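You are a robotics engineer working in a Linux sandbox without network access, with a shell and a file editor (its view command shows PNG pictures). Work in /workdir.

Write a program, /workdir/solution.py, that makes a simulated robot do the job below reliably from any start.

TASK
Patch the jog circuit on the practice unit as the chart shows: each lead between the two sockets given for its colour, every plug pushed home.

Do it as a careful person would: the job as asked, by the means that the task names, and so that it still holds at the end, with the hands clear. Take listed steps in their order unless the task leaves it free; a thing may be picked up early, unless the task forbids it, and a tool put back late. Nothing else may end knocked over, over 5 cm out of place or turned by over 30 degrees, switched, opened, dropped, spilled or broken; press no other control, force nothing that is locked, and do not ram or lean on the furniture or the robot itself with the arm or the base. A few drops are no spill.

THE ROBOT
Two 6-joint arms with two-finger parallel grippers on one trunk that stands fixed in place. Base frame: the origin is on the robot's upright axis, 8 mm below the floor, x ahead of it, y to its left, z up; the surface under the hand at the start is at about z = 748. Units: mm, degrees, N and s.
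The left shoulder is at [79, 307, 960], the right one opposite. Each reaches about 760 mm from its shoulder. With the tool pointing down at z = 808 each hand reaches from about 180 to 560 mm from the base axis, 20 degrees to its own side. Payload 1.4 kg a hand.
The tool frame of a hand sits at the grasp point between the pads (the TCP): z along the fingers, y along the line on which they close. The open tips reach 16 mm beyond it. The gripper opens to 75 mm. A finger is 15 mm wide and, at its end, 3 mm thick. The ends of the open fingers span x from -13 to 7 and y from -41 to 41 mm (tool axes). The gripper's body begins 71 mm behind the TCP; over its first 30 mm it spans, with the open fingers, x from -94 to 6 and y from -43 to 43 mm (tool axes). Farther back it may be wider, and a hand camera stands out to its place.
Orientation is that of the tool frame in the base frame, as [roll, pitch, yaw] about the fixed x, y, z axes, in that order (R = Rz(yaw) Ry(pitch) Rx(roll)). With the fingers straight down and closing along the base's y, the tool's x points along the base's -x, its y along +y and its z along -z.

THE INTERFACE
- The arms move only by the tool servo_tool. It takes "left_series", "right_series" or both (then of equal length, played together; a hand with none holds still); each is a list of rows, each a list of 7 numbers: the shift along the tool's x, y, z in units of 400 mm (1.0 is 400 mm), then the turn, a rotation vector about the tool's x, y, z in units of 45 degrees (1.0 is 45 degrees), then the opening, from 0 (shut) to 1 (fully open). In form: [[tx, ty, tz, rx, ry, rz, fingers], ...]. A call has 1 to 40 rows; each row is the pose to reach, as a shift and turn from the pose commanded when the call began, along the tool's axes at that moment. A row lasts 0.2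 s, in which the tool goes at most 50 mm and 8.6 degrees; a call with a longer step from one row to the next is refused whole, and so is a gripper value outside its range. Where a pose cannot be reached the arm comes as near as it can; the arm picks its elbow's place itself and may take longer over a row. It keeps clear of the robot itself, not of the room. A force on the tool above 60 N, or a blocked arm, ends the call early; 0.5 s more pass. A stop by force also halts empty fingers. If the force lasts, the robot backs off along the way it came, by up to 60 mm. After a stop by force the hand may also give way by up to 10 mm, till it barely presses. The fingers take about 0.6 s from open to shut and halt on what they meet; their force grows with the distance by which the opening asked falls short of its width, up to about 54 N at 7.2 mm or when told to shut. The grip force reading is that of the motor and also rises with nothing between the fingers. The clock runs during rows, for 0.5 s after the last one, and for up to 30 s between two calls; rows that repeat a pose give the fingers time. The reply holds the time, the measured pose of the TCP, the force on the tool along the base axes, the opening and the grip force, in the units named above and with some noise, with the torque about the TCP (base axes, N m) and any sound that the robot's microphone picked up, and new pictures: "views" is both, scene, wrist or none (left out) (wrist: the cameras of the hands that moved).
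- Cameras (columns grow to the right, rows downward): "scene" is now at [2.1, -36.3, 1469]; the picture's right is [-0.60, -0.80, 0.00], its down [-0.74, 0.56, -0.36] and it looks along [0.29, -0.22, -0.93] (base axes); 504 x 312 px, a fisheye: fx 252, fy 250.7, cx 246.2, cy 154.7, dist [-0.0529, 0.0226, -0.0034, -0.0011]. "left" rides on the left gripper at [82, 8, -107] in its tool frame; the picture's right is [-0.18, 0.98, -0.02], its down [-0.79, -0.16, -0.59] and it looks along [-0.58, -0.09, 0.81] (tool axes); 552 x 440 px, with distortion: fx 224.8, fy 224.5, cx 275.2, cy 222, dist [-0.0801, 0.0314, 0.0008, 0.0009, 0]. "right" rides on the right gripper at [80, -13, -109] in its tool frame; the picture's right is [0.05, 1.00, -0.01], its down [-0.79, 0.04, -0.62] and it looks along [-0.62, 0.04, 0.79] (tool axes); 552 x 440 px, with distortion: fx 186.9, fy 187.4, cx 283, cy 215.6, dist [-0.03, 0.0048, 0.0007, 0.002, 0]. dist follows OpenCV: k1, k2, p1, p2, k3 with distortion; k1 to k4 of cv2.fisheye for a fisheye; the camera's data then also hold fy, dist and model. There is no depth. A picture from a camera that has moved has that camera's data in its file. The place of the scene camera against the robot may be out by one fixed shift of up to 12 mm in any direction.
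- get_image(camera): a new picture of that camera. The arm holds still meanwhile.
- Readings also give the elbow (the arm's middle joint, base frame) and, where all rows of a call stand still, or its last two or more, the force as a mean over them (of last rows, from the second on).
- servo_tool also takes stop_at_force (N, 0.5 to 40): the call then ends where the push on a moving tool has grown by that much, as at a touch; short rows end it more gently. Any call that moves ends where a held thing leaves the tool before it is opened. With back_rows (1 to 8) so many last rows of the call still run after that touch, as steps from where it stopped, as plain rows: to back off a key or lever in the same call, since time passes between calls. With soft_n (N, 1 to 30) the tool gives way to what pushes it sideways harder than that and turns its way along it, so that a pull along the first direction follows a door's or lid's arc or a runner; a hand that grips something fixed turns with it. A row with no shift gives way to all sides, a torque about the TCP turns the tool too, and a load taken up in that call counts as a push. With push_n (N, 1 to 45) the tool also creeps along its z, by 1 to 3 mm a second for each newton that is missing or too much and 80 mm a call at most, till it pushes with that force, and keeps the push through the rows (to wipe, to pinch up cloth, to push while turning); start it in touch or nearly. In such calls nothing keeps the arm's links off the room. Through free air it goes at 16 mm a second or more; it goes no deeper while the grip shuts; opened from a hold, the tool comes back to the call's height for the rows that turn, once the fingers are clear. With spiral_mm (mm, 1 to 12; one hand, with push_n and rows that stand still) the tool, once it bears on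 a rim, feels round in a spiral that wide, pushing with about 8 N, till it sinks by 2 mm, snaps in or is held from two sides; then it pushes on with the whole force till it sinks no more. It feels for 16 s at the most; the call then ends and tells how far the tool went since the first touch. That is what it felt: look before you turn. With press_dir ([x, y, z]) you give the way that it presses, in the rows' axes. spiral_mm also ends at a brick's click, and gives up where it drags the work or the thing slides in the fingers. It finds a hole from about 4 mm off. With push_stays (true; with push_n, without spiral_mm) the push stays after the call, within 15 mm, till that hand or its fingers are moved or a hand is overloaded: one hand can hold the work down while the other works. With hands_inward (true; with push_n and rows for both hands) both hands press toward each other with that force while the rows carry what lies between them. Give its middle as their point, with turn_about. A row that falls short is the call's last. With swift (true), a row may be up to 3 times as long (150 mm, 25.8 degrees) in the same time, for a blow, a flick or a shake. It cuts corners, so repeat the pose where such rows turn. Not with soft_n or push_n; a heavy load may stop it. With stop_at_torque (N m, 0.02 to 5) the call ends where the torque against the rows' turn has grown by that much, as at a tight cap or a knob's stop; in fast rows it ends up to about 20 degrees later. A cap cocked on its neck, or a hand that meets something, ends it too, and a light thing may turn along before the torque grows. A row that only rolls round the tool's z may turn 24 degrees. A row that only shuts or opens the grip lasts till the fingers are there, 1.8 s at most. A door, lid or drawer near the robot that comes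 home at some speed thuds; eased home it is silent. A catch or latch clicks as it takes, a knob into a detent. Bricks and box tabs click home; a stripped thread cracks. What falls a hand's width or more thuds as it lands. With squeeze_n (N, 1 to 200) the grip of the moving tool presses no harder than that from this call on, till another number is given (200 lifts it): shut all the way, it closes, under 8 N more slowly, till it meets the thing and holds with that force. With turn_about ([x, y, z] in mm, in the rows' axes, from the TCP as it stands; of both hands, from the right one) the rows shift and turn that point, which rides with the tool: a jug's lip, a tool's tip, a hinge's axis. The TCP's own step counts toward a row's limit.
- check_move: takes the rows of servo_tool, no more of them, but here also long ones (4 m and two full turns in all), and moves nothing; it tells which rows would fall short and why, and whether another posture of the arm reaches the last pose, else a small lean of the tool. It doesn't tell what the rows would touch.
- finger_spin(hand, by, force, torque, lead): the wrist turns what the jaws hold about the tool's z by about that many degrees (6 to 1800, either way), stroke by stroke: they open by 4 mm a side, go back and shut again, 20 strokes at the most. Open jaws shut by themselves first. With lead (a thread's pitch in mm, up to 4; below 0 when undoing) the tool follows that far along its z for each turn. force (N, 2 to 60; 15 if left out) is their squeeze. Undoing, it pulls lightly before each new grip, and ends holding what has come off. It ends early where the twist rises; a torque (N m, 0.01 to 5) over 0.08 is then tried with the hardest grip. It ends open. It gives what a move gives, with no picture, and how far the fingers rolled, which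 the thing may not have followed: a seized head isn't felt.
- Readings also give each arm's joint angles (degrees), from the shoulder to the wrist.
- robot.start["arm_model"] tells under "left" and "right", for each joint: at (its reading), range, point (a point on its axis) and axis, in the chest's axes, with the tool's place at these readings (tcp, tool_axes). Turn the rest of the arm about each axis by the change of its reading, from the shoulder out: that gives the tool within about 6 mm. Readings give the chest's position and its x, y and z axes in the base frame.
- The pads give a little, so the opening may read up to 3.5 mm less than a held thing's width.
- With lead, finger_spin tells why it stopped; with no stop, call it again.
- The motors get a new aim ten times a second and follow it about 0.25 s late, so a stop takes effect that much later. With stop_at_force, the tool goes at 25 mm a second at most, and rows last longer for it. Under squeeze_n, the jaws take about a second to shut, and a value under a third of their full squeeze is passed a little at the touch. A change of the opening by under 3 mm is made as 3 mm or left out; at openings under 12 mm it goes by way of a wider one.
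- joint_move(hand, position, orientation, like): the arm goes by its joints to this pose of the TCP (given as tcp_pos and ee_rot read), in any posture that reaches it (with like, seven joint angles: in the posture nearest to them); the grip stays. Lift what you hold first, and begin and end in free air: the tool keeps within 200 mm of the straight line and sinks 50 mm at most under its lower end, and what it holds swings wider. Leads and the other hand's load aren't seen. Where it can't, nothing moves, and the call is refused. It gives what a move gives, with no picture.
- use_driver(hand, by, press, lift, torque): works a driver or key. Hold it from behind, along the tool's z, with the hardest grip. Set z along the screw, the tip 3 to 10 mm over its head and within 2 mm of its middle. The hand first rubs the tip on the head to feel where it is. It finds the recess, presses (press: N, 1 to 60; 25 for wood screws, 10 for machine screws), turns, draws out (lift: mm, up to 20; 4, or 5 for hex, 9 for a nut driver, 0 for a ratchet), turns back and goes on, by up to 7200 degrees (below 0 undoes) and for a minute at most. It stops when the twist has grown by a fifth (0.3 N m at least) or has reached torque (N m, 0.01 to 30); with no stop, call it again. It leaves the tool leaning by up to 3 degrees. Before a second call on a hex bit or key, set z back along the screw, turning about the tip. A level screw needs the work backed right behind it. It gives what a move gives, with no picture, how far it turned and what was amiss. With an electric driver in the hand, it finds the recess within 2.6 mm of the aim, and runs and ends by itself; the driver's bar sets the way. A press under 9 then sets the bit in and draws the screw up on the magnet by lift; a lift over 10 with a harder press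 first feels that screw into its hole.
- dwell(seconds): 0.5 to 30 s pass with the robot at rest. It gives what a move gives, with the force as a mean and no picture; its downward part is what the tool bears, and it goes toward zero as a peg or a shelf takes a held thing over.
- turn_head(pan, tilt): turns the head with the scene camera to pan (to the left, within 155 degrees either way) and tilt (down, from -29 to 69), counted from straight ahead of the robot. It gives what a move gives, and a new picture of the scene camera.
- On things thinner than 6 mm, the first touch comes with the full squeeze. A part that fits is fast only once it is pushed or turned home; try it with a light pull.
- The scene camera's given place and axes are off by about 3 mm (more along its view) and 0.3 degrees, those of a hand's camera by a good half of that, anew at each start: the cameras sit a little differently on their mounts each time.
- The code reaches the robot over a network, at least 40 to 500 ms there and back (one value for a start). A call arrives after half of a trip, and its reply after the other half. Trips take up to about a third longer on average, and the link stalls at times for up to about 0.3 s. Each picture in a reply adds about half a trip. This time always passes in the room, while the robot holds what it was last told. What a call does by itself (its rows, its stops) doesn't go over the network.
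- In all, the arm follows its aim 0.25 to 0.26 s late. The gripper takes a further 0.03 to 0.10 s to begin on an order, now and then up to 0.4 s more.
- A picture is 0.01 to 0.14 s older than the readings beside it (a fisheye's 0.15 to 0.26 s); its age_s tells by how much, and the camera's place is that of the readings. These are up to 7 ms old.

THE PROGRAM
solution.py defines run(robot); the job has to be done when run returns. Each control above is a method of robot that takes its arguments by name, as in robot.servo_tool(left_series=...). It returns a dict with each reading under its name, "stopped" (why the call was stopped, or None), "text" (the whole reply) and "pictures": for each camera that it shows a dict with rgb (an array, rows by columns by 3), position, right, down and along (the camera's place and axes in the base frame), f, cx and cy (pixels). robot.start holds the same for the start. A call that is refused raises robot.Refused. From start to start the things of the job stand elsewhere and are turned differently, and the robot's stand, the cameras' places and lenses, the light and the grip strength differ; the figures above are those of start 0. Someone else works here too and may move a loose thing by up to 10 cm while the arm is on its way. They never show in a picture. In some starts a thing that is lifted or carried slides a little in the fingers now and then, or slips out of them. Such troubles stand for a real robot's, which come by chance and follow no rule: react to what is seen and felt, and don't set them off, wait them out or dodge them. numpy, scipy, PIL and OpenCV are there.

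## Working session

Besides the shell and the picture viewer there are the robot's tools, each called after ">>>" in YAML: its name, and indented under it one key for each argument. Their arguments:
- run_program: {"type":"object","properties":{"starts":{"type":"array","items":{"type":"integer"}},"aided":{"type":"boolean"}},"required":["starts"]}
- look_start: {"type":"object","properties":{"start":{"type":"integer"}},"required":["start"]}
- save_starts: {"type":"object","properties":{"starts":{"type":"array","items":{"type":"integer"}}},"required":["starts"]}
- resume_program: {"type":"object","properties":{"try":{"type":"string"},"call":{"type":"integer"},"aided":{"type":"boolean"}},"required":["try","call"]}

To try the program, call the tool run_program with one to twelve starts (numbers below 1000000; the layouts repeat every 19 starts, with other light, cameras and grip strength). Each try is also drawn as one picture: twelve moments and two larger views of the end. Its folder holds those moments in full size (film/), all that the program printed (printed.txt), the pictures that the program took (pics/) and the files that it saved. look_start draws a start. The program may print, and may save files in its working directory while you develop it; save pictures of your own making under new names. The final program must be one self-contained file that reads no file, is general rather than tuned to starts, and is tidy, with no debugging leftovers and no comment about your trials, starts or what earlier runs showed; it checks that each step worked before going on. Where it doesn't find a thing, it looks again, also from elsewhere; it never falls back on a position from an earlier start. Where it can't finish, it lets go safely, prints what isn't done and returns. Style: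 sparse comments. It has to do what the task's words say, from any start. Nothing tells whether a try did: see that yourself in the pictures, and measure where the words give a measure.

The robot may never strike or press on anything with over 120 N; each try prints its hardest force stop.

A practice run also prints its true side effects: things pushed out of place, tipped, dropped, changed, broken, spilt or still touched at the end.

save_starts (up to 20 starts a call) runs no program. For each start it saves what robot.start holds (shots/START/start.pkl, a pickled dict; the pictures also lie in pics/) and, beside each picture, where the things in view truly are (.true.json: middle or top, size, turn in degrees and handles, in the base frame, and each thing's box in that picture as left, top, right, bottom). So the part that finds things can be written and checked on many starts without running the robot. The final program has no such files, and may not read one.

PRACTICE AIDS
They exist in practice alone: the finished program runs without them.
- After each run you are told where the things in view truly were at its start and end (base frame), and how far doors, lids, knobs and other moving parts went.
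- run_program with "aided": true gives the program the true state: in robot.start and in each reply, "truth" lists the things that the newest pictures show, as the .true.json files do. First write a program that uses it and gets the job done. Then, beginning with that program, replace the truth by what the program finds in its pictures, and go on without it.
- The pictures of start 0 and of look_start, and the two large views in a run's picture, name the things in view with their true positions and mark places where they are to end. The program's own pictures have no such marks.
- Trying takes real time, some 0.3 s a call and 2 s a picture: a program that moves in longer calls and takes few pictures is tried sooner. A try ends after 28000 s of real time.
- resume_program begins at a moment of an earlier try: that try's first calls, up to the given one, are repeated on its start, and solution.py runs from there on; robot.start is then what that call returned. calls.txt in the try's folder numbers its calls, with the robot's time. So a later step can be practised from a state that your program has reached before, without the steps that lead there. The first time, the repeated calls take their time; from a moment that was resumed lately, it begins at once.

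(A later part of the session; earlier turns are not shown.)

```bash
cd /workdir; ls; wc -l src/*; cat build.py
```

```text
ba_poses.pkl
build.py
cal.pkl
cap.py
devtail.py
dl.sh
e1.py
e2.py
e3.py
e4.py
e5.py
e6.py
e7.py
ed.py
faceT.npy
face_ba.py
lay.py
lettering.txt
lg.py
mm.py
mont.py
p1.py
p2.py
p3.py
p4.py
p5.py
pics
prof.py
rp.py
runs
shots
sl.py
sm.py
sol.py
solution.py
src
src_v1
src_v2
start0
t1.py
t10.py
t11.py
t12.py
t13.py
t14.py
t15.py
t16.py
t17.py
t18.py
t19.py
t2.py
t20.py
t21.py
t22.py
t23.py
t3.py
t4.py
t5.py
t6.py
t7.py
t8.py
t9.py
u.py
v
views8.pkl
  182 src/10_base.py
   13 src/15_dev.py
  142 src/20_face.py
  142 src/25_plug.py
   31 src/27_chart.py
  133 src/30_arm.py
  133 src/40_cell.py
  195 src/45_mover.py
  145 src/50_plan.py
  307 src/55_hands.py
  246 src/60_job.py
 1669 total
import glob,sys,re
mode=sys.argv[1] if len(sys.argv)>1 else 'dev'
s=''.join(open(f).read() for f in sorted(glob.glob('src/[0-9]*.py'))).replace('@LETTERING@',open('lettering.txt').read())
open('sol.py','w').write(s)
if mode=='final': s=''.join(l for l in s.splitlines(True) if not l.rstrip().endswith('# DEV')).rstrip()+'\n'
elif mode=='lib': sys.exit()
else:
    if '/' in mode:
        import pickle,base64
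        run,st=mode.split('/'); S=pickle.load(open(f'runs/{int(run):03d}_start{st}/states.pkl','rb')); k=max(k for k in S if k<=int(sys.argv[2])); print('resume at',k)
        s+='\nSTATE = %r\n'%base64.b64encode(S[k])+('STEPS = %s\n'%sys.argv[3] if len(sys.argv)>3 else '')
    elif mode!='dev': s+=open(mode).read()
    s+=open('devtail.py').read()
open('solution.py','w').write(s)
```

```bash
cd /workdir; cat src/10_base.py src/15_dev.py src/45_mover.py
```

```text
"""Patch the jog circuit: read the chart, then plug each lead into its two sockets."""
import base64
import itertools
import zlib

import cv2
import numpy as np
from scipy import ndimage
from scipy.optimize import least_squares
from scipy.spatial.distance import cdist
from scipy.spatial.transform import Rotation

SIDES = ("left", "right")
HUES = {"red": 355, "yellow": 50, "green": 145, "blue": 222}
UP = np.array([0.0, 0.0, 1.0])

# The unit and the plugs, in lengths where the socket pitch is 40; their true scale is measured.
# Unit frame: origin under the middle of the socket face, x into the unit, y to the left, z up.
SOCKETS = np.array([[0.0, 180 - 40 * k, 54.5] for k in range(10)])
UNIT_HALF, UNIT_DEPTH, UNIT_HEIGHT, FOOT_SPREAD = 208.0, 126.0, 96.0, 190.0
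CONTROLS = np.array([[38, -180, 96], [110, 135, 128]])
DOT_ROW = 345.0
STROKE = 13.3
BARREL_RADIUS, BARREL_HALF, RELIEF_END, PIN_END = 6.35, 18.0, -31.0, 32.0
# The words printed on the face: a 400 x 81 bitmap whose top row is 90.5 above the bench.
LETTERING = (
@LETTERING@
)

# The slab that bears the arms, and the shoulders on it, in the base frame.
SLAB = np.array([[-100, -435, 778], [173, 435, 850]])
SHOULDERS = [np.array([[-15, y - 75, 850], [138, y + 75, 1015]]) for y in (-300, 300)]
# The hand in tool axes; a finger's y counts outward from its pad.
FINGERTIP = np.array([7.0, 0.0, 16.0])
FINGER_PARTS = [
    np.array([[x, y, z] for x, t, z in part for y in (0, t)], float) for part in (
        [(7, 3, 16), (-8, 3, 16), (7, 7, 2), (-21, 7, 2)],
        [(7, 7, 2), (-21, 7, 2), (4, 20, -25), (-45, 20, -25)],
        [(4, 20, -25), (-45, 20, -25), (0, 31, -52), (-94, 31, -52), (0, 31, -71), (-94, 31, -71)])]


class Trouble(Exception):
    """A step did not work out."""


def frame(position=(0, 0, 0), rotation=None):
    T = np.eye(4)
    T[:3, 3] = position
    if rotation is not None:
        T[:3, :3] = rotation
    return T


def turn(vector):
    return cv2.Rodrigues(np.radians(np.asarray(vector, float)))[0]


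def turn_vector(rotation):
    return Rotation.from_matrix(rotation).as_rotvec(degrees=True)


def nudge(step):
    return frame(step[:3], turn(step[3:]))


def difference(A, B):
    """The step, in A's axes, that leads from frame A to frame B."""
    D = np.linalg.inv(A) @ B
    return np.r_[D[:3, 3], turn_vector(D[:3, :3])]


def apply(T, points):
    return np.asarray(points, float) @ T[:3, :3].T + T[:3, 3]


def unapply(T, points):
    return (np.asarray(points, float) - T[:3, 3]) @ T[:3, :3]


def shifted(T, shift):
    return frame(T[:3, 3] + shift, T[:3, :3])


def apart(A, B):
    return float(np.linalg.norm((A - B)[:3, 3]))


def gap_between(balls, others):
    return (cdist(balls[0], others[0]) - balls[1][:, None] - others[1]).min()


def heading(yaw, pitch=0.0):
    """Axes whose x points along the given yaw, raised by pitch."""
    return turn([0, 0, yaw]) @ turn([0, -pitch, 0])


def hand_axes(yaw, tilt):
    """Fingers down, swung forward by tilt; the camera trails behind the yaw direction."""
    return heading(yaw, tilt) @ np.diag([-1.0, 1.0, -1.0])


def yaw_of(vector):
    return float(np.degrees(np.arctan2(vector[1], vector[0])))


def wrap(angle):
    return (angle + 180) % 360 - 180


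def corners(low, high):
    return np.array(list(itertools.product(*zip(low, high))), float)


def disc(radius):
    return cv2.getStructuringElement(cv2.MORPH_ELLIPSE, (2 * int(radius) + 1,) * 2)


def skin(parts):
    """Points spread along the edges and diagonals of convex parts."""
    points = np.concatenate([np.linspace(a, b, 5) for part in parts for a, b in itertools.combinations(part, 2)])
    return np.unique(points.round(1), axis=0)


FINGER_SKIN, HAND_SKIN = skin(FINGER_PARTS), skin([corners([-94, -45, -101], [6, 45, -71])])


def finger_parts(width):
    return [(part + [0, width / 2, 0]) * [1, side, 1] for part in FINGER_PARTS for side in (-1, 1)]


class View:
    """A picture with its lens and its pose."""

    def __init__(self, picture):
        self.rgb = np.asarray(picture["rgb"], np.float32)
        self.grey = self.rgb.mean(-1)
        u, _, v = np.linalg.svd(np.array([picture["right"], picture["down"], picture["along"]], float).T)
        self.pose = frame(picture["position"], u @ v)
        self.focal = np.array([picture["f"], picture.get("fy", picture["f"])], float)
        self.centre = np.array([picture["cx"], picture["cy"]], float)
        self.dist = np.r_[picture.get("dist", []), np.zeros(5)][:5]
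        self.fisheye = picture.get("model") == "fisheye"
        self.clear = np.zeros(self.grey.shape, np.uint8)
        self.clear[2:-2, 2:-2] = 1
        self.open = self.clear

    def lens(self, points):
        x, y, z = np.moveaxis(points, -1, 0)
        d = self.dist
        if self.fisheye:
            r = np.hypot(x, y) + 1e-9
            t = np.arctan2(r, z)
            k = t * np.polyval([d[3], d[2], d[1], d[0], 1], t * t) / r
            return np.stack([x * k, y * k], -1) * self.focal + self.centre
        z = np.maximum(z, 1e-3)
        x, y = x / z, y / z
        r = x * x + y * y
        k = 1 + d[0] * r + d[1] * r * r + d[4] * r ** 3
        bent = np.stack([x * k + 2 * d[2] * x * y + d[3] * (r + 2 * x * x),
                         y * k + 2 * d[3] * x * y + d[2] * (r + 2 * y * y)], -1)
        valid = (r < 4.5) & (1 + 3 * d[0] * r + 5 * d[1] * r * r > 0.2)
        return np.where(valid[..., None], bent * self.focal + self.centre, -999.0)

    def pixels(self, points):
        return self.lens(unapply(self.pose, points))

    def sample(self, points, *images):
        """The given images at the places where a grid of base points appears."""
        at = self.pixels(points).astype(np.float32)
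        return [cv2.remap(image, at, None, cv2.INTER_LINEAR) for image in images]

    def cover(self, solids, margin=0):
        """The pixels on which the given convex solids appear."""
        mask = np.zeros(self.grey.shape, np.uint8)
        for solid in solids:
            at = self.pixels(solid)
            at = at[at[:, 0] > -900]
            if len(at) > 2:
                cv2.fillConvexPoly(mask, cv2.convexHull((at * 8).astype(np.int32)), 1, shift=3)
        return cv2.dilate(mask, disc(margin)) > 0


NOW = [0, 0, None, None, None]  # DEV
np.set_printoptions(precision=1, suppress=True, linewidth=200)  # DEV
def dbg(*a):  # DEV
    print('[%d %.0fs]' % (NOW[0], NOW[1]), *[round(float(x), 2) if isinstance(x, (float, np.floating)) else x for x in a], file=NOW[3], flush=True)  # DEV
def pp(P):  # DEV
    return np.r_[P[:3, 3], yaw_of(P[:3, 0]), np.degrees(np.arcsin(P[2, 0]))]  # DEV
def err(colour, P):  # DEV
    for t in NOW[2] or []:  # DEV
        if t['name'] == 'practice unit': NOW[4] = frame([*t['centre'][:2], t['foot_top_z'][0]], heading(t['yaw'] + 90)) @ frame([-t['size'][1] / 2, 0, 0])  # DEV
    T = [t for t in NOW[2] or [] if t['name'] == colour + ' practice plug']  # DEV
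    if not T or NOW[4] is None: return 'err -'  # DEV
    E = [np.r_[apply(P, [6.7, 0, 0]) - unapply(NOW[4], t['centre']), (yaw_of(P[:3, 0]) - t['yaw'] + yaw_of(NOW[4][:3, 0])) % 180 - 90, t['tilt'] - 90] for t in T]  # DEV
    return 'err %s' % min(E, key=lambda e: np.linalg.norm(e[:3])).round().astype(int)  # DEV
class Mover(Cell):
    """Moves the hands about the bench without touching what stands there."""

    def __init__(self, robot):
        super().__init__(robot)
        self.chart = None
        self.parked = set()
        self.bystander, self.snap_heard = None, False

    def call(self, name, **arguments):
        try:
            reply = getattr(self.robot, name)(**arguments)
        except self.robot.Refused as refusal:
            raise Trouble("%s was refused: %s" % (name, refusal)) from refusal
        for arm in self.arms.values():
            arm.take_readings(reply)
        self.snap_heard |= "snap" in reply["text"]
        return reply

    def play(self, arm, poses, views):
        rows = [[*(difference(arm.command, pose) / [400, 400, 400, 45, 45, 45]).tolist(), arm.opening / 75]
                for pose in poses]
        reply = self.call("servo_tool", **{arm.side + "_series": rows}, views=views)
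        reply["short"] = bool(reply["stopped"]) or "out of reach" in reply["text"]
        arm.command = arm.read if reply["short"] else poses[-1]
        arm.adrift |= reply["short"]
        extra = [l for l in reply['text'].split('\n') if not l.startswith(('left_', 'right_', 'chest', 'head', 'time', 'stops so')) and 'joints allow' not in l]  # DEV
        if extra: dbg('REPLY', extra)  # DEV
        return reply

    def command(self, arm, targets, speed, rest=0, views="none"):
        """Sends the hand through poses given as its readings would show them."""
        poses = [arm.command]
        for target in targets:
            start = poses[-1]
            step = difference(start, target)
            count = int(max(np.linalg.norm(step[:3]) / (speed / 5), np.linalg.norm(step[3:]) / 7.4)) + 1
            poses += [start @ nudge(step * k / count) for k in range(1, count + 1)]
        poses = poses[1:] + poses[-1:] * rest
        while True:
            count = next((k for k, pose in enumerate(poses)
                          if k == 40 or np.linalg.norm(difference(arm.command, pose)[3:]) > 100), len(poses))
            reply = self.play(arm, poses[:count], views if count == len(poses) else "none")
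            poses = poses[count:]
            if not poses or reply["short"]:
                return reply

    def move(self, arm, *targets, speed=200, rest=0, views="none"):
        """Takes the hand through the given true poses."""
        reply = self.command(arm, [arm.reading_for(target) for target in targets], speed, rest, views)
        if reply["short"]:
            arm.mishaps.append(targets[-1])
            raise Trouble("the %s hand did not get where it should" % arm.side)
        return reply

    def settle(self, arm):
        """Makes the commanded pose known again after a move that ended early."""
        if arm.adrift:
            pose, arm.adrift = arm.read, False
            angles = Rotation.from_matrix(pose[:3, :3]).as_euler("xyz", degrees=True)
            reply = self.call("joint_move", hand=arm.side, position=pose[:3, 3].tolist(), orientation=angles.tolist(),
                              like=list(arm.angles))
            arm.command = arm.read if reply["stopped"] else pose
            dbg('NOTE settle', difference(pose, arm.read))  # DEV

    def grip(self, arm, opening, views="none"):
        arm.opening = opening
        return self.play(arm, [arm.command] * 2, views)

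    def obstacles(self):
        """Boxes to keep clear of, each as a frame with its low and high corner."""
        s, chart = self.scale, (np.eye(4), [150, -320, -50], [450, 320, 290])
        if self.chart is not None:
            chart = (np.linalg.inv(self.unit) @ self.chart, [-95, -230, -150], [150, 230, 200])
        return [(np.eye(4), [0, -UNIT_HALF * s, -50], np.array([UNIT_DEPTH, UNIT_HALF, UNIT_HEIGHT]) * s),
                (np.eye(4), *CONTROLS * s), chart,
                *((self.seat(socket), [RELIEF_END * s - 7, -6, -6], [20, 6, 6]) for socket in self.filled)]

    def nuisances(self):
        """Boxes whose places are less sure: the slab, and the cords that stick out from the sockets."""
        droop = frame([RELIEF_END * self.scale, 0, 0], heading(0, 14))
        return [(np.linalg.inv(self.unit), *SLAB),
                *((self.seat(socket) @ droop, [-90, -2, -2], [0, 2, 2]) for socket in self.filled)]

    def clearance(self, arm, T, opening, boxes, load=None):
        centres, radii, base = arm.balls(T, opening)
        gaps = [(centres[:, 2] - radii)[radii > 0].min() - 24]
        if load is not None:
            centres, radii = np.r_[centres, apply(T, load)], np.r_[radii, np.full(len(load), 3)]
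        if self.bystander is not None:
            gaps.append(gap_between((centres, radii), self.bystander))
        for box, low, high in [*((base, *part) for part in (SLAB, *SHOULDERS)), *boxes]:
            beyond = np.maximum(low - unapply(box, centres), unapply(box, centres) - high)
            gaps.append((np.linalg.norm(beyond.clip(0), axis=1) + beyond.max(1).clip(None, 0) - radii).min())
        return min(gaps)

    def route(self, arm, goal, load=None):
        """The lowest way to the goal that keeps clear of things."""
        start, boxes, opening = arm.true(arm.command), self.obstacles() + self.nuisances(), max(arm.opening, arm.width)
        ends = [(T[:3, 3], self.clearance(arm, T, opening, boxes, load) - 1) for T in (start, goal)]

        def room(T):
            wanted = min(22, *(gap + 0.15 * max(np.linalg.norm(T[:3, 3] - end) - 60, 0) for end, gap in ends))
            return min(self.clearance(arm, T, opening, boxes, load) - wanted, 5 * (arm.leeway(T) - 1))

        def over(T, height, back, tilt):
            outward = (T[:3, 3] - unapply(self.unit, arm.base)) * [1, 1, 0]
            easy = hand_axes(yaw_of(T[:3, 1]) - 90, 10) if tilt else T[:3, :3]
            high = T[:3, 3] + UP * max(0, height - T[2, 3])
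            return frame(high - back * outward / np.linalg.norm(outward), easy)

        best = (-12, None)
        for tilt, back, height in itertools.product((False, True), (0, 40, -40), (0, 75, 100, 130, 175, 230, 300)):
            stops = [start, over(start, height, 0, False), over(start, height, back, tilt),
                     over(goal, height, back, tilt), over(goal, height, 0, False), goal]
            if tilt:
                stops[1], stops[4] = over(start, min(height, 70), 0, False), over(goal, min(height, 70), 0, False)
            poses = [T for a, b in zip(stops, stops[1:]) if not np.allclose(a, b) for T in arm.between(a, b)]
            worst = 0
            for T in poses[:-1]:
                worst = min(worst, room(T))
                if worst < best[0]:
                    break
            if worst == 0:
                return poses or [goal]
            if worst > best[0]:
                best = (worst, poses)
        dbg('ROUTE tight', best[0])  # DEV
        if best[1] is None:
            raise Trouble("the %s hand has no clear way" % arm.side)
        return best[1]

    def home(self, arm):
        sign = np.sign(arm.base[1])
        place = [*(arm.base[:2] + [170, 170 * sign]), self.unit[2, 3] + 260]
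        return np.linalg.inv(self.unit) @ frame(place, hand_axes(45 * sign, 10))

    def park(self, arm):
        if arm.side not in self.parked:
            self.move(arm, *self.route(arm, self.home(arm)), speed=240)
            self.parked.add(arm.side)
            self.settle(arm)

    def travel(self, arm, goal, load=None):
        """Takes one hand to the goal with the other out of its way, and looks from there."""
        for other in self.arms.values():
            if arm.adrift and load is None if other is arm else self.bystander is None:
                self.park(other)
        self.parked.discard(arm.side)
        return self.look(arm, self.move(arm, *self.route(arm, goal, load), rest=1, views="wrist"))

    def vantage(self, point, distance, tilts, arms, yaw=0):
        """The handiest arm and pose whose camera shows a point beside the fingers, or None."""
        boxes, best = self.obstacles(), (np.inf, None)
        for arm, tilt, swing, far in itertools.product(arms, tilts, (0, -20, 20, -45, 45, -75, 75), (1, 1.25)):
            cost = abs(swing) + abs(tilt - tilts[0]) + 100 * far + 35 * (arm.side in self.parked)
            T = frame(point, hand_axes(yaw + swing, tilt)) @ frame(
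                -apply(arm.bracket, np.array([0, -0.35, 0.94]) * distance * far))
            if cost < best[0] and arm.leeway(T) > 8 and self.clearance(arm, T, 40, boxes) > 30 + 99 * arm.misgivings(T):
                best = (cost, (arm, T))
        return best[1]

    def peek(self, point, distance, tilts, arms, yaw=0, opening=30):
        """A hand's view of a point, or None if no hand gets to a place for it."""
        for _ in range(2):
            place = self.vantage(point, distance, tilts, arms, yaw)
            if place is None:
                break
            place[0].opening = opening
            try:
                return self.travel(*place)
            except Trouble:
                place[0].mishaps.append(place[1])
        return None

    def head_view(self, pan, tilt):
        self.call("turn_head", pan=pan, tilt=tilt)
        return View(self.robot.get_image(camera="scene")["pictures"]["scene"])

    def find_unit(self, measured=False):
        """Takes the unit's place from the head's pictures, and its scale too unless that is measured."""
        best = (0.6, None)
        ahead = yaw_of(self.state[:2])
        for pan, tilt in ((0, 52), (35, 52), (-35, 52), (15, 62), (-15, 42), (65, 55), (-65, 55)):
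            view = self.head_view(ahead + pan, tilt)
            best = max(best, self.face.search(view, self.state[2]), key=lambda found: found[0])
            if best[0] > 0.8:
                break
        if best[1] is None:
            raise Trouble("the practice unit was not found")
        unit, scale = best[1]
        self.believe(np.r_[unit[:3, 3], yaw_of(unit[:3, 0]), self.scale if measured else scale, self.state[5:]])
        dbg('unit', self.state[:4], self.scale)  # DEV
```

```bash
cd /workdir; cat src/50_plan.py src/55_hands.py
```

```text
class Planner(Mover):
    """Chooses the hand and the grip for a plug, and a place to lay it down if it has to be taken anew."""
    # Grips as (tilt, lean, skew, shift toward the pin), each with a cost; only a firm one can plug in.
    TILTS = {31: 0, 26: 6, 37: 6, 23: 14}
    FIRM_GRIPS = [(cost + 1.5 * abs(lean) + 0.8 * abs(skew), (tilt, lean, skew, 0)) for tilt, cost in TILTS.items()
                  for lean in (0, -8, 8, -16, 16) for skew in (0, -14, 14, -27, 27)]
    ANY_GRIPS = sorted((0.4 * abs(tilt - 14) + abs(lean) + 0.6 * abs(skew) + shift, (tilt, lean, skew + about, shift))
                       for tilt in (14, 0, 28, 42) for lean in (0, -13, 13, -26, 26) for skew in (0, -22, 22)
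                       for about in (0, 180) for shift in (0, 14))

    def __init__(self, robot):
        super().__init__(robot)
        self.workers, self.bench = [], None

    def hold(self, tilt, lean=0, skew=0, shift=0):
        """The hand's pose in the frame of a plug that it takes off the bench."""
        depth = (BARREL_RADIUS * self.scale - 1.4 - 9 * abs(np.sin(np.radians(lean)))) / np.cos(np.radians(lean))
        tip = frame([np.interp(tilt, [0, 23, 31], [-10, -7.5, -4]), 0, -depth], hand_axes(0, tilt))
        return frame([(shift - 6) * self.scale, 0, 0], turn([lean, 0, 0]) @ heading(skew)) @ tip @ frame(-FINGERTIP)

    def gape(self, grip):
        return 24 + 14 * abs(np.sin(np.radians(grip[2])))

    def hover(self, plug, grip, lift):
        return shifted(plug @ self.hold(*grip), heading(yaw_of(plug[:3, 0])) @ turn([grip[1], 0, 0]) @ UP * lift)

    def awkwardness(self, arm, T, opening):
        """A cost for how near a pose comes to the joints' ends, to solid things and to the cords."""
        leeway = arm.leeway(T)
        firm = self.clearance(arm, T, opening, self.obstacles()) if leeway > 4 else -1
        if firm < 0:
            return np.inf
        soft = self.clearance(arm, T, opening, self.nuisances())
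        return 2 * max(0, 10 - leeway) + max(0, 8 - firm) ** 2 + 2 * max(0, 8 - soft) + 60 * arm.misgivings(T)

    def best_grip(self, arm, plug, grips, limit=np.inf):
        best = (limit, None)
        for cost, grip in grips:
            if cost >= best[0]:
                break
            low, high = (self.hover(plug, grip, lift) for lift in (0, 60))
            cost += self.awkwardness(arm, low, self.gape(grip)) + 60 * arm.misgivings(high)
            if cost < best[0] and self.awkwardness(arm, high, self.gape(grip)) < np.inf:
                best = (cost, grip)
        return best if best[1] else (np.inf, None)

    def best_roll(self, arm, socket, hold):
        """The cost of plugging in with this hand, and the plug's pose at home, rolled as suits the arm."""
        options = []
        for roll in (0, -12, 12, -24, 24, -36, 36):
            seat = self.seat(socket) @ frame(rotation=turn([roll, 0, 0]))
            cost = abs(roll) + sum(self.awkwardness(arm, shifted(seat @ hold, shift), 14)
                                   for shift in ([-1, 0, 0], [-20, 0, 0], [-35, 0, 20]))
            options.append((cost / 2, seat))
        return min(options, key=lambda option: option[0])

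    def pluggers(self, socket):
        """For each hand, the grips with which it can fill this socket; the cheapest first."""
        costs = {(arm, tilt): self.best_roll(arm, socket, self.hold(tilt))[0] + 5 * (arm.side in self.parked)
                 for arm in self.workers for tilt in self.TILTS}
        least = min(costs.values())
        if least == np.inf:
            raise Trouble("no hand reaches socket %d from the left" % (socket + 1))
        return {arm: sorted((cost + costs[arm, grip[0]] - least, grip) for cost, grip in self.FIRM_GRIPS)
                for arm in self.workers}

    def direct(self, plug, pluggers):
        """The cost, hand and grip for taking a plug straight to its socket."""
        best = (np.inf, None, None)
        for arm, grips in pluggers.items():
            cost, grip = self.best_grip(arm, plug, grips, best[0])
            if grip:
                best = (cost, arm, grip)
        return best

    def inland(self, point):
        """How far a point lies within the part of the bench that things were seen to lie on."""
        return cv2.pointPolygonTest(self.bench, apply(self.unit, point)[:2].tolist(), True)

    def spots(self, plug, others, shunned):
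        """Places on the bench to lay a plug down, each with a cost; the cheapest first."""
        spots = []
        for x, y in itertools.product((-70, -95), range(-300, 301, 20)):
            margin = self.inland([x, y, 0])
            if margin < -25 or shunned[0] < y < shunned[1]:
                continue
            for yaw in range(-135, 136, 15):
                spot = frame([x, y, BARREL_RADIUS * self.scale], heading(yaw))
                crowding = sum(max(0, 50 - apart(spot, other)) for other in others)
                astray = 0.3 * max(0, -self.inland(apply(spot, [-130, 0, 0]))) + 40 * (plug[0, 0] < -0.5 and yaw * plug[1, 3] > 0)
                spots.append((0.2 * apart(spot, plug) + astray + 2 * crowding + max(0, 5 - margin), spot))
        return sorted(spots, key=lambda spot: spot[0])

    def detour(self, plug, spots, socket, pluggers):
        """The cost, hand, grip and spot for laying a plug down where it is easier to take."""
        takers = []
        for arm, about in itertools.product(self.workers, (False, True)):
            cost, grip = self.best_grip(arm, plug, [one for one in self.ANY_GRIPS if (one[1][2] > 90) == about])
            if grip:
                takers.append((cost + 10 * (arm.side in self.parked), arm, grip, (grip[0], 0, 180 * about)))
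        best = (np.inf, None, None, None)
        plain = {arm: [one for one in grips if not any(one[1][1:])][:2] for arm, grips in pluggers.items()}
        for cost, spot in spots if takers else []:
            if cost >= best[0]:
                break
            cost, arm, grip = min(((self.best_grip(arm, spot, [(cost + taking, laid)], best[0])[0], arm, grip)
                                   for taking, arm, grip, laid in takers), key=lambda option: option[0])
            for spring in (-15, 15):
                if cost < best[0]:
                    cost += min(self.direct(spot @ frame(rotation=heading(spring)), plain)[0],
                                200 + apart(spot, self.seat(socket)) / 2) / 2
            if cost < best[0]:
                best = (cost, arm, grip, spot)
        return best

    def perches(self, arm, socket):
        """Poses in which a hand can bear on the unit's top, each with a cost for how badly that holds it."""
        pushed = (FOOT_SPREAD + SOCKETS[socket, 1] * np.array([1, -1])).clip(1)
        perches = []
        for y, swing, tilt in itertools.product(range(-190, 191, 20), range(-90, 91, 30), (12, 28, 42)):
            point = np.array([17, y, UNIT_HEIGHT]) * self.scale
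            strength = ((FOOT_SPREAD * 1.5 + y * np.array([1, -1])) / pushed).min()
            axes = hand_axes(yaw_of(point - unapply(self.unit, arm.base)) + swing, tilt)
            cost = 150 * max(0, 1.25 - strength) + 999 * (strength < 0.5) + 0.1 * abs(swing) + 0.03 * (tilt - 12) ** 2
            perches.append((cost, frame(point, axes) @ frame(-FINGERTIP)))
        perches = [(cost + self.awkwardness(arm, shifted(T, 8 * UP), 0), T) for cost, T in perches if cost < 999]
        return sorted(((cost, T) for cost, T in perches if cost < 240), key=lambda perch: perch[0])

    def bracing(self, socket):
        """A hand and tilt to push at a socket, and the other hand with its perch; or None."""
        best = (np.inf, None)
        for arm, holder in itertools.permutations(self.workers, 2):
            perches = self.perches(holder, socket)
            for tilt, base in {37: 0, 31: 2, 45: 4, 23: 10}.items():
                cost, seat = self.best_roll(arm, socket, self.hold(tilt))
                swept = [arm.balls(shifted(seat @ self.hold(tilt), shift), 26) for shift in ([5, 0, 0], [-8, 0, 55])]
                for extra, perch in perches:
                    if base + cost + extra >= best[0]:
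                        break
                    if all(gap_between(balls, holder.balls(perch, 0)) > 30 for balls in swept):
                        best = (base + cost + extra, (arm, tilt, holder, perch))
        self.note = best[0]  # DEV
        return best[1]


class Handler(Planner):
    """Picks plugs up, lays them down and plugs them in."""
    # Pushes in N, each with a sideways and an upward sway; the slack one tells if the socket has caught the pin.
    PUSHES = [(0, 0, 0), (5, 0, 0), (11, 0, 0), (15, 0, 1), (19, 1, 0), (-2, 5, 0), (21, 0, 3), (24, 3, 0),
              (27, 0, 3), (30, 3, 0), (33, 0, 4), (37, 4, 0), (41, 0, 5)]
    # The downward share of a push: enough to keep the unit in place, too little to jam the pin.
    DIP = 0.22

    def __init__(self, robot):
        super().__init__(robot)
        self.shoved, self.phantoms = 0, []

    def pick(self, arm, colour, plug, grip):
        """Takes a plug and lifts it; gives its pose in the hand."""
        arm.opening = self.gape(grip)
        view = self.travel(arm, self.hover(plug, grip, 60))
        arm.place(view)
        found = self.loose_plugs(view, colour, low=plug[:2, 3] - 90, high=plug[:2, 3] + 90)
        near = [seen for seen, _ in found if apart(seen, plug) < 25 and seen[:3, 0] @ plug[:3, 0] > 0.85]
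        if not near:
            self.phantoms.append(plug)
        if not near and Outline(view, colour, plug, self.scale).overlap(plug) < 0.15:
            raise Trouble("the %s plug is not where it was" % colour)
        plug = near[0] if near else plug
        dbg('near', pp(plug), err(colour, plug), np.array([100 * o for _, o in found]).round())  # DEV
        for _ in range(3):
            view = self.look(arm, self.move(arm, self.hover(plug, grip, 20), speed=60, rest=2, views="wrist"))
            plug = self.refit(arm, view, colour, plug)
            view, rise = self.touch_down(arm, plug, grip)
            meant = view.tool @ np.linalg.inv(self.hold(*grip))
            plug = shifted(plug, UP * rise)
            if plug[2, 3] > BARREL_RADIUS + 6:
                raise Trouble("something is in the way at the %s plug" % colour)
            plug = self.refit(arm, view, colour, plug)
            dbg('down', meant[2, 3] - BARREL_RADIUS * self.scale, arm.force, unapply(meant, plug[:3, 3]))  # DEV
            if (abs(unapply(meant, plug[:3, 3])) < [3.5, 4, 5]).all():
                break
        arm.origin = view.tool
        self.grip(arm, 0)
        dbg('shut', arm.width, arm.force)  # DEV
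        self.check_grip(arm, colour)
        view = self.look(arm, self.move(arm, self.hover(plug, grip, 35), speed=80, rest=1, views="wrist"))
        return self.in_hand(arm, view, colour, np.linalg.inv(arm.origin) @ plug)

    def refit(self, arm, view, colour, plug):
        """The plug as a closer picture shows it, unless something hides it there."""
        arm.place(view)
        seen, overlap = fit_plug([view], colour, plug, self.scale, [10, 10, 0.01, 20, 0.03])
        dbg('fit', pp(seen), err(colour, seen), overlap, Outline(view, colour, seen, self.scale, 2).visible)  # DEV
        return seen if overlap > 0.7 and Outline(view, colour, seen, self.scale, 2).visible > 0.7 else plug

    def touch_down(self, arm, plug, grip):
        """Lowers the fingers around a plug; gives the view from there and how much sooner than meant they bore."""
        self.move(arm, self.hover(plug, grip, 16), self.hover(plug, grip, 8), speed=40, rest=2)
        free = min(arm.force[2], 6)
        for depth in range(1, 11, 2):
            if arm.force[2] - free < 3:
                self.move(arm, self.hover(plug, grip, -depth), speed=30, rest=2)
        view = self.look(arm, strained=True)
        arm.place(view)
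        tips = apply(view.tool, [FINGERTIP + [0, side * (arm.width / 2 + 2), 0] for side in (-1, 1)])
        rise = tips[:, 2].min() - 1.4 + BARREL_RADIUS * self.scale - plug[2, 3]
        return view, rise * (arm.force[2] - free >= 3)

    def check_grip(self, arm, colour):
        if not 8.5 < arm.width / self.scale < 14:
            raise Trouble("the %s plug is not in the fingers" % colour)

    def in_hand(self, arm, view, colour, held):
        """The plug's pose between the pads; a picture shows all of it but its distance from the camera."""
        self.check_grip(arm, colour)
        axis = held[:3, 0] * [1, 0, 1] / np.hypot(held[0, 0], held[2, 0])
        across = np.array([0, np.sign(held[1, 1]), 0])
        guess = view.tool @ frame(held[:3, 3] * [1, 0, 1], np.c_[axis, across, np.cross(axis, across)])
        plug, overlap = fit_plug([view], colour, guess, self.scale, [0.3, 0.3, 1, 1, 0.2])
        ray = (guess - view.pose)[:3, 3] / apart(guess, view.pose)
        plug = shifted(plug, ray * (ray @ (guess - plug)[:3, 3]))
        dbg('in hand', difference(guess, plug), overlap, pp(plug), err(colour, plug), arm.width)  # DEV
        return np.linalg.inv(view.tool) @ (plug if overlap > 0.6 else guess)

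    def load(self, held):
        return apply(held, np.linspace([-20, 0, -3], [PIN_END, 0, 0], 4) * self.scale)

    def set_down(self, arm, goal):
        self.command(arm, [arm.reading_for(goal)], 50, 1)
        self.grip(arm, 24)
        self.command(arm, [shifted(arm.command, 45 * UP)], 100)

    def lay_down(self, arm, colour, held, spot):
        goal = min((spot @ frame(rotation=heading(yaw)) @ np.linalg.inv(held) for yaw in (0, -8, 8, -16, 16)),
                   key=lambda T: max(0, 6 - arm.leeway(T)))
        self.travel(arm, shifted(goal, 30 * UP), self.load(held))
        self.check_grip(arm, colour)
        self.set_down(arm, shifted(goal, UP * max(0, -apply(goal, FINGER_SKIN)[:, 2].min())))

    def drawn_clear(self, arm):
        """Backs a hand off the face; tells whether it came, as it doesn't with a plug that is caught."""
        here = arm.true(arm.read)
        if here[0, 3] < -50 or abs(here[1, 3]) > UNIT_HALF or here[2, 3] > UNIT_HEIGHT:
            return True
        self.move(arm, shifted(here, [-22, 0, 0]), speed=40, rest=2)
        return arm.true(arm.read)[0, 3] < here[0, 3] - 11

    def rake(self, socket, reach):
        """Sweeps shut fingers along the bench through a plug's cord, which hauls in its loose end."""
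        side, y = np.sign(reach), SOCKETS[socket, 1] * self.scale
        track = np.linspace([-105, y + 25 * side, 0], [-105, y + reach, 0], int(abs(reach) / 45) + 1)
        options = []
        for arm, x, yaw, tilt in itertools.product(self.workers, (-80, -100), range(-180, 180, 30), (0, 14, 28)):
            poses = [frame(point, hand_axes(yaw, tilt)) @ frame(-FINGERTIP) for point in ([x, y - 22 * side, 0], *track)]
            cost = tilt * (0.8 + 0.6 * side * np.sin(np.radians(yaw))) - x / 2
            for T in (*poses[::-2], poses[0], shifted(poses[0], 75 * UP)):
                cost += self.awkwardness(arm, T, 0) / 2 if cost < np.inf else 0
            options.append((cost, arm, poses))
        cost, arm, poses = min(options, key=lambda option: option[0])
        dbg('PLAN', self.filled[socket], socket, [0], arm.side, ('rake', round(reach), round(min(cost, 999))), pp(poses[0] @ frame(FINGERTIP, np.diag([-1, 1, -1]))), False)  # DEV
        if cost == np.inf and abs(reach) > 100:
            return self.rake(socket, 0.85 * reach)
        if cost == np.inf:
            raise Trouble("the %s cord is out of reach" % self.filled[socket])
        arm.opening = 0
        self.travel(arm, shifted(poses[0], 75 * UP))
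        for T in poses:
            self.move(arm, shifted(T, -3 * UP), speed=60, rest=1)
            lag = apply(arm.true(arm.read), FINGERTIP) - apply(T, FINGERTIP)
            dbg('NOTE lag', lag.round())  # DEV
            if np.linalg.norm(lag * [1, 1, 4]) > 32:
                arm.mishaps.append(poses[0])
                break
        arm.opening = 15
        return self.move(arm, shifted(T, lag - [0, 15 * side, 0]), shifted(T, lag + [0, -15 * side, 80]), speed=80)

    def let_go(self, arm):
        """Puts back whatever a hand still holds."""
        if arm.opening > 0:
            return
        here = goal = arm.true(arm.command)
        if arm.width > 2:
            goal = arm.origin
            try:
                if apart(here, goal) > 40 and not self.drawn_clear(arm):
                    goal = here
                elif apart(here, goal) > 40:
                    self.travel(arm, shifted(goal, 35 * UP), self.load(np.linalg.inv(self.hold(31))))
            except Trouble:
                here = arm.true(arm.command)
                goal = shifted(here, UP * (goal - here)[2, 3])
        self.set_down(arm, goal)

    def align(self, arm, view, goal):
        """Steers the hand by the face until it is at the goal; gives the last view."""
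        for _ in range(4):
            if not view.anchored or apart(view.tool, goal) < 1:
                break
            step = np.linalg.inv(view.tool) @ goal
            view = self.look(arm, self.move(arm, arm.true(arm.command) @ step, speed=50, rest=2, views="wrist"))
        if not view.anchored or apart(view.tool, goal) > 5:
            raise Trouble("the %s hand does not line up with the socket" % arm.side)
        return view

    def press(self, arm, view, held, seat, limit):
        """Pushes a plug on with growing force, up to a limit; tells whether the socket has caught it."""
        start, aim, pin = view.tool, arm.true(arm.command), apply(held, [PIN_END * self.scale, 0, 0])
        way, stroke = (seat - start @ held)[0, 3], STROKE * self.scale
        gone, trim, lead = np.zeros(3), np.zeros(3), arm.true(arm.read)[0, 3]
        caught = self.snap_heard = False

        def pushing(force, sway=(0, 0)):
            ahead = np.clip(gone[0], way - stroke + 1, way + 3) + 3
            load = trim + [force, sway[0], sway[1] - (self.DIP + 0.1) * force]
            return arm.loaded(arm.reading_for(shifted(aim, [ahead, 0, 0])), pin, self.unit[:3, :3] @ load)

        for force, *sway in self.PUSHES:
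            if force > limit:
                continue
            # The arm stops as blocked when it lags too far for long, so the hardest pushes are brief.
            steady = next(less for less in range(force, -9, -1) if apart(pushing(less), arm.reading_for(aim)) < 108)
            targets = [pushing(force, sway), pushing(force, -np.array(sway)), pushing(steady)]
            speed = 240 if force > 30 else 120 if force else 25
            reply = self.command(arm, targets if force > 11 else targets[:1], speed, 2, "wrist")
            view = self.look(arm, reply, strained=True)
            seen, felt = (view.tool - start)[:3, 3], arm.true(arm.read)[0, 3] - lead - 0.22 * steady
            trusted = view.anchored and seen[0] < min(way + 8, felt + 10)
            gone = seen if trusted else np.r_[min(felt, way + 2), seen[1:] / 2]
            slid = felt - gone[0]
            dbg('press', force, stroke - way + seen[0], seen, difference(start, view.tool)[3:], view.anchored, slid, steady, -arm.force @ self.unit[:3, :3], self.snap_heard, err(self.colour, view.tool @ held))  # DEV
            if slid > 5:
                dbg('NOTE slid', round(slid))  # DEV
                self.unsettle(slid)
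                self.shoved, limit = self.shoved + slid, 0
            astray = np.hypot(*gone[1:]) > 6.5
            caught |= force < 0 and not astray and way - gone[0] < stroke + 1
            if self.snap_heard or reply["short"] or astray:
                break
            exerted = -arm.force @ self.unit[:3, :3]
            if force > 5:
                trim = np.clip(trim - 0.4 * np.array([0, exerted[1], exerted[2] + self.DIP * exerted[0]]), -6, 6)
        self.command(arm, [arm.reading_for(shifted(aim, np.clip(gone + [1, 0, 0], -8, [way + 8, 8, 8])))], 150, 1)
        return caught or self.snap_heard

    def leave(self, arm, colour, socket):
        """Lets go of a plug in its socket and sees how it sits."""
        self.filled[socket], self.presses[socket] = colour, self.presses.get(socket, 0) + 1
        self.unseated.add(socket)
        if self.snap_heard:
            self.snapped.add(socket)
        self.grip(arm, 24)
        here = arm.true(arm.command)
        self.judge(self.look(arm, self.move(arm, shifted(here, [-4, 0, 25]), shifted(here, [-10, 0, 55]), speed=90,
                                            rest=2, views="wrist")), socket)

    def standing_out(self, view, socket, colour, sure=0.65):
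        """How far a plug stands out of its socket, or None if none shows there."""
        seat = self.seat(socket)
        plug, overlap = fit_plug([view], colour, seat, self.scale, [8, 0.5, 0.1, 2, 0.5])
        if sure < 0.7: dbg('seated', socket, difference(seat, plug), overlap, view.anchored, err(colour, seat))  # DEV
        gap = (seat - plug)[0, 3]
        shown = view.anchored and Outline(view, colour, plug, self.scale, 2).visible > 0.6
        return gap if shown and overlap > sure and -6 < gap < STROKE + 3 else None

    def judge(self, view, socket):
        """Notes whether a plug is home: flush, and either heard to snap or pressed hard to no further effect."""
        gap = self.standing_out(view, socket, self.filled[socket])
        if gap is not None:
            self.unseated.add(socket)
            if gap < (2.5 if socket in self.snapped else 0.3 if self.presses[socket] > 3 else -np.inf):
                self.unseated.remove(socket)
        return gap

    def insert(self, arm, colour, held, socket):
        _, seat = self.best_roll(arm, socket, np.linalg.inv(held))
        self.colour = colour  # DEV

        def before(gap, offset):
            return shifted(seat, [-STROKE * self.scale - gap, *offset]) @ np.linalg.inv(held)

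        view = self.travel(arm, before(20, (0, 20)), self.load(held))
        for offset in ((0, 0), (0, 3), (0, -3), (3, 0), (-3, 0), (0, 7), (0, -7)):
            held = self.in_hand(arm, view, colour, held)
            if self.press(arm, self.align(arm, view, before(7, offset)), held, seat, 11 if self.shoved else 27):
                return self.leave(arm, colour, socket)
            here = arm.true(arm.command)
            view = self.look(arm, self.move(arm, shifted(here, (before(18, offset) - here)[:3, 3] * [1, 0, 0]),
                                            speed=50, rest=2, views="wrist"), strained=True)
            if (view.tool - before(5, offset))[0, 3] > 0:
                return self.leave(arm, colour, socket)
        raise Trouble("the %s plug doesn't find its socket" % colour)

    def press_again(self, arm, tilt, socket, gap, limit):
        """Takes a new grip on a plug that stands out of its socket and presses it."""
        colour = self.filled[socket]
        self.colour = colour  # DEV
        dbg('PLAN', colour, socket, [0], arm.side, (tilt, 'again', limit), pp(self.seat(socket)), False)  # DEV
        hold = shifted(self.hold(tilt), [-1, 0, -1])
        _, seat = self.best_roll(arm, socket, hold)
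        goal = shifted(seat @ hold, [-max(gap, 0), 0, 0])
        arm.opening = 26
        view = self.align(arm, self.travel(arm, shifted(goal, [-8, 0, 45])), shifted(goal, [-2, 0, 20]))
        self.align(arm, view, goal)
        arm.origin = arm.true(arm.command)
        view = self.look(arm, self.grip(arm, 0, "wrist"), strained=True)
        self.check_grip(arm, colour)
        self.press(arm, view, np.linalg.inv(hold), seat, limit)
        self.leave(arm, colour, socket)

    def hold_down(self, arm, perch):
        """Bears on the unit with shut fingertips."""
        self.move(arm, shifted(perch, -4 * UP), speed=40, rest=2)
        rest = arm.read
        for force in (12, 24, 33, 40):
            target = arm.loaded(arm.reading_for(perch), FINGERTIP, self.unit[:3, :3] @ [-0.12, 0, -1] * force)
            if apart(target, rest) > 100:
                break
            reply = self.command(arm, [target], 80, 2)
            dbg('NOTE brace', force, unapply(self.unit, apply(arm.read, FINGERTIP)) - unapply(self.unit, apply(rest, FINGERTIP)), -arm.force @ self.unit[:3, :3])  # DEV
            if reply["short"] or np.hypot(*(apply(arm.read, FINGERTIP) - apply(rest, FINGERTIP))[:2]) > 10:
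                arm.mishaps.append(perch)
                raise Trouble("the %s hand finds no hold on the unit" % arm.side)

    def push_home(self, socket, gap):
        """Presses a plug again; the other hand holds the unit if that has given way or the push is a hard one."""
        hard = self.shoved > 0 or self.presses[socket] > 1
        bracing = self.bracing(socket) if hard else None
        if self.shoved > (42 if bracing else 30):
            raise Trouble("the unit gives way before the %s plug goes home" % self.filled[socket])
        if bracing is None:
            _, arm, tilt = min(((grips[0][0], arm, grips[0][1][0]) for arm, grips in self.pluggers(socket).items()),
                               key=lambda option: option[0])
            return self.press_again(arm, tilt, socket, gap, 27 + 3.5 * self.presses[socket])
        arm, tilt, holder, perch = bracing
        holder.opening = 0
        self.travel(holder, shifted(perch, 30 * UP))
        try:
            self.bystander = holder.balls(perch, 0)
            self.hold_down(holder, perch)
            self.press_again(arm, tilt, socket, gap, 41)
        finally:
            holder.opening = 15
            self.command(holder, [holder.reading_for(shifted(perch, lift * UP)) for lift in (0, 25)], 80)
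            self.bystander = holder.balls(shifted(perch, 25 * UP), 15)
            try:
                self.let_go(arm)
                self.park(arm)
            finally:
                self.bystander = None
```

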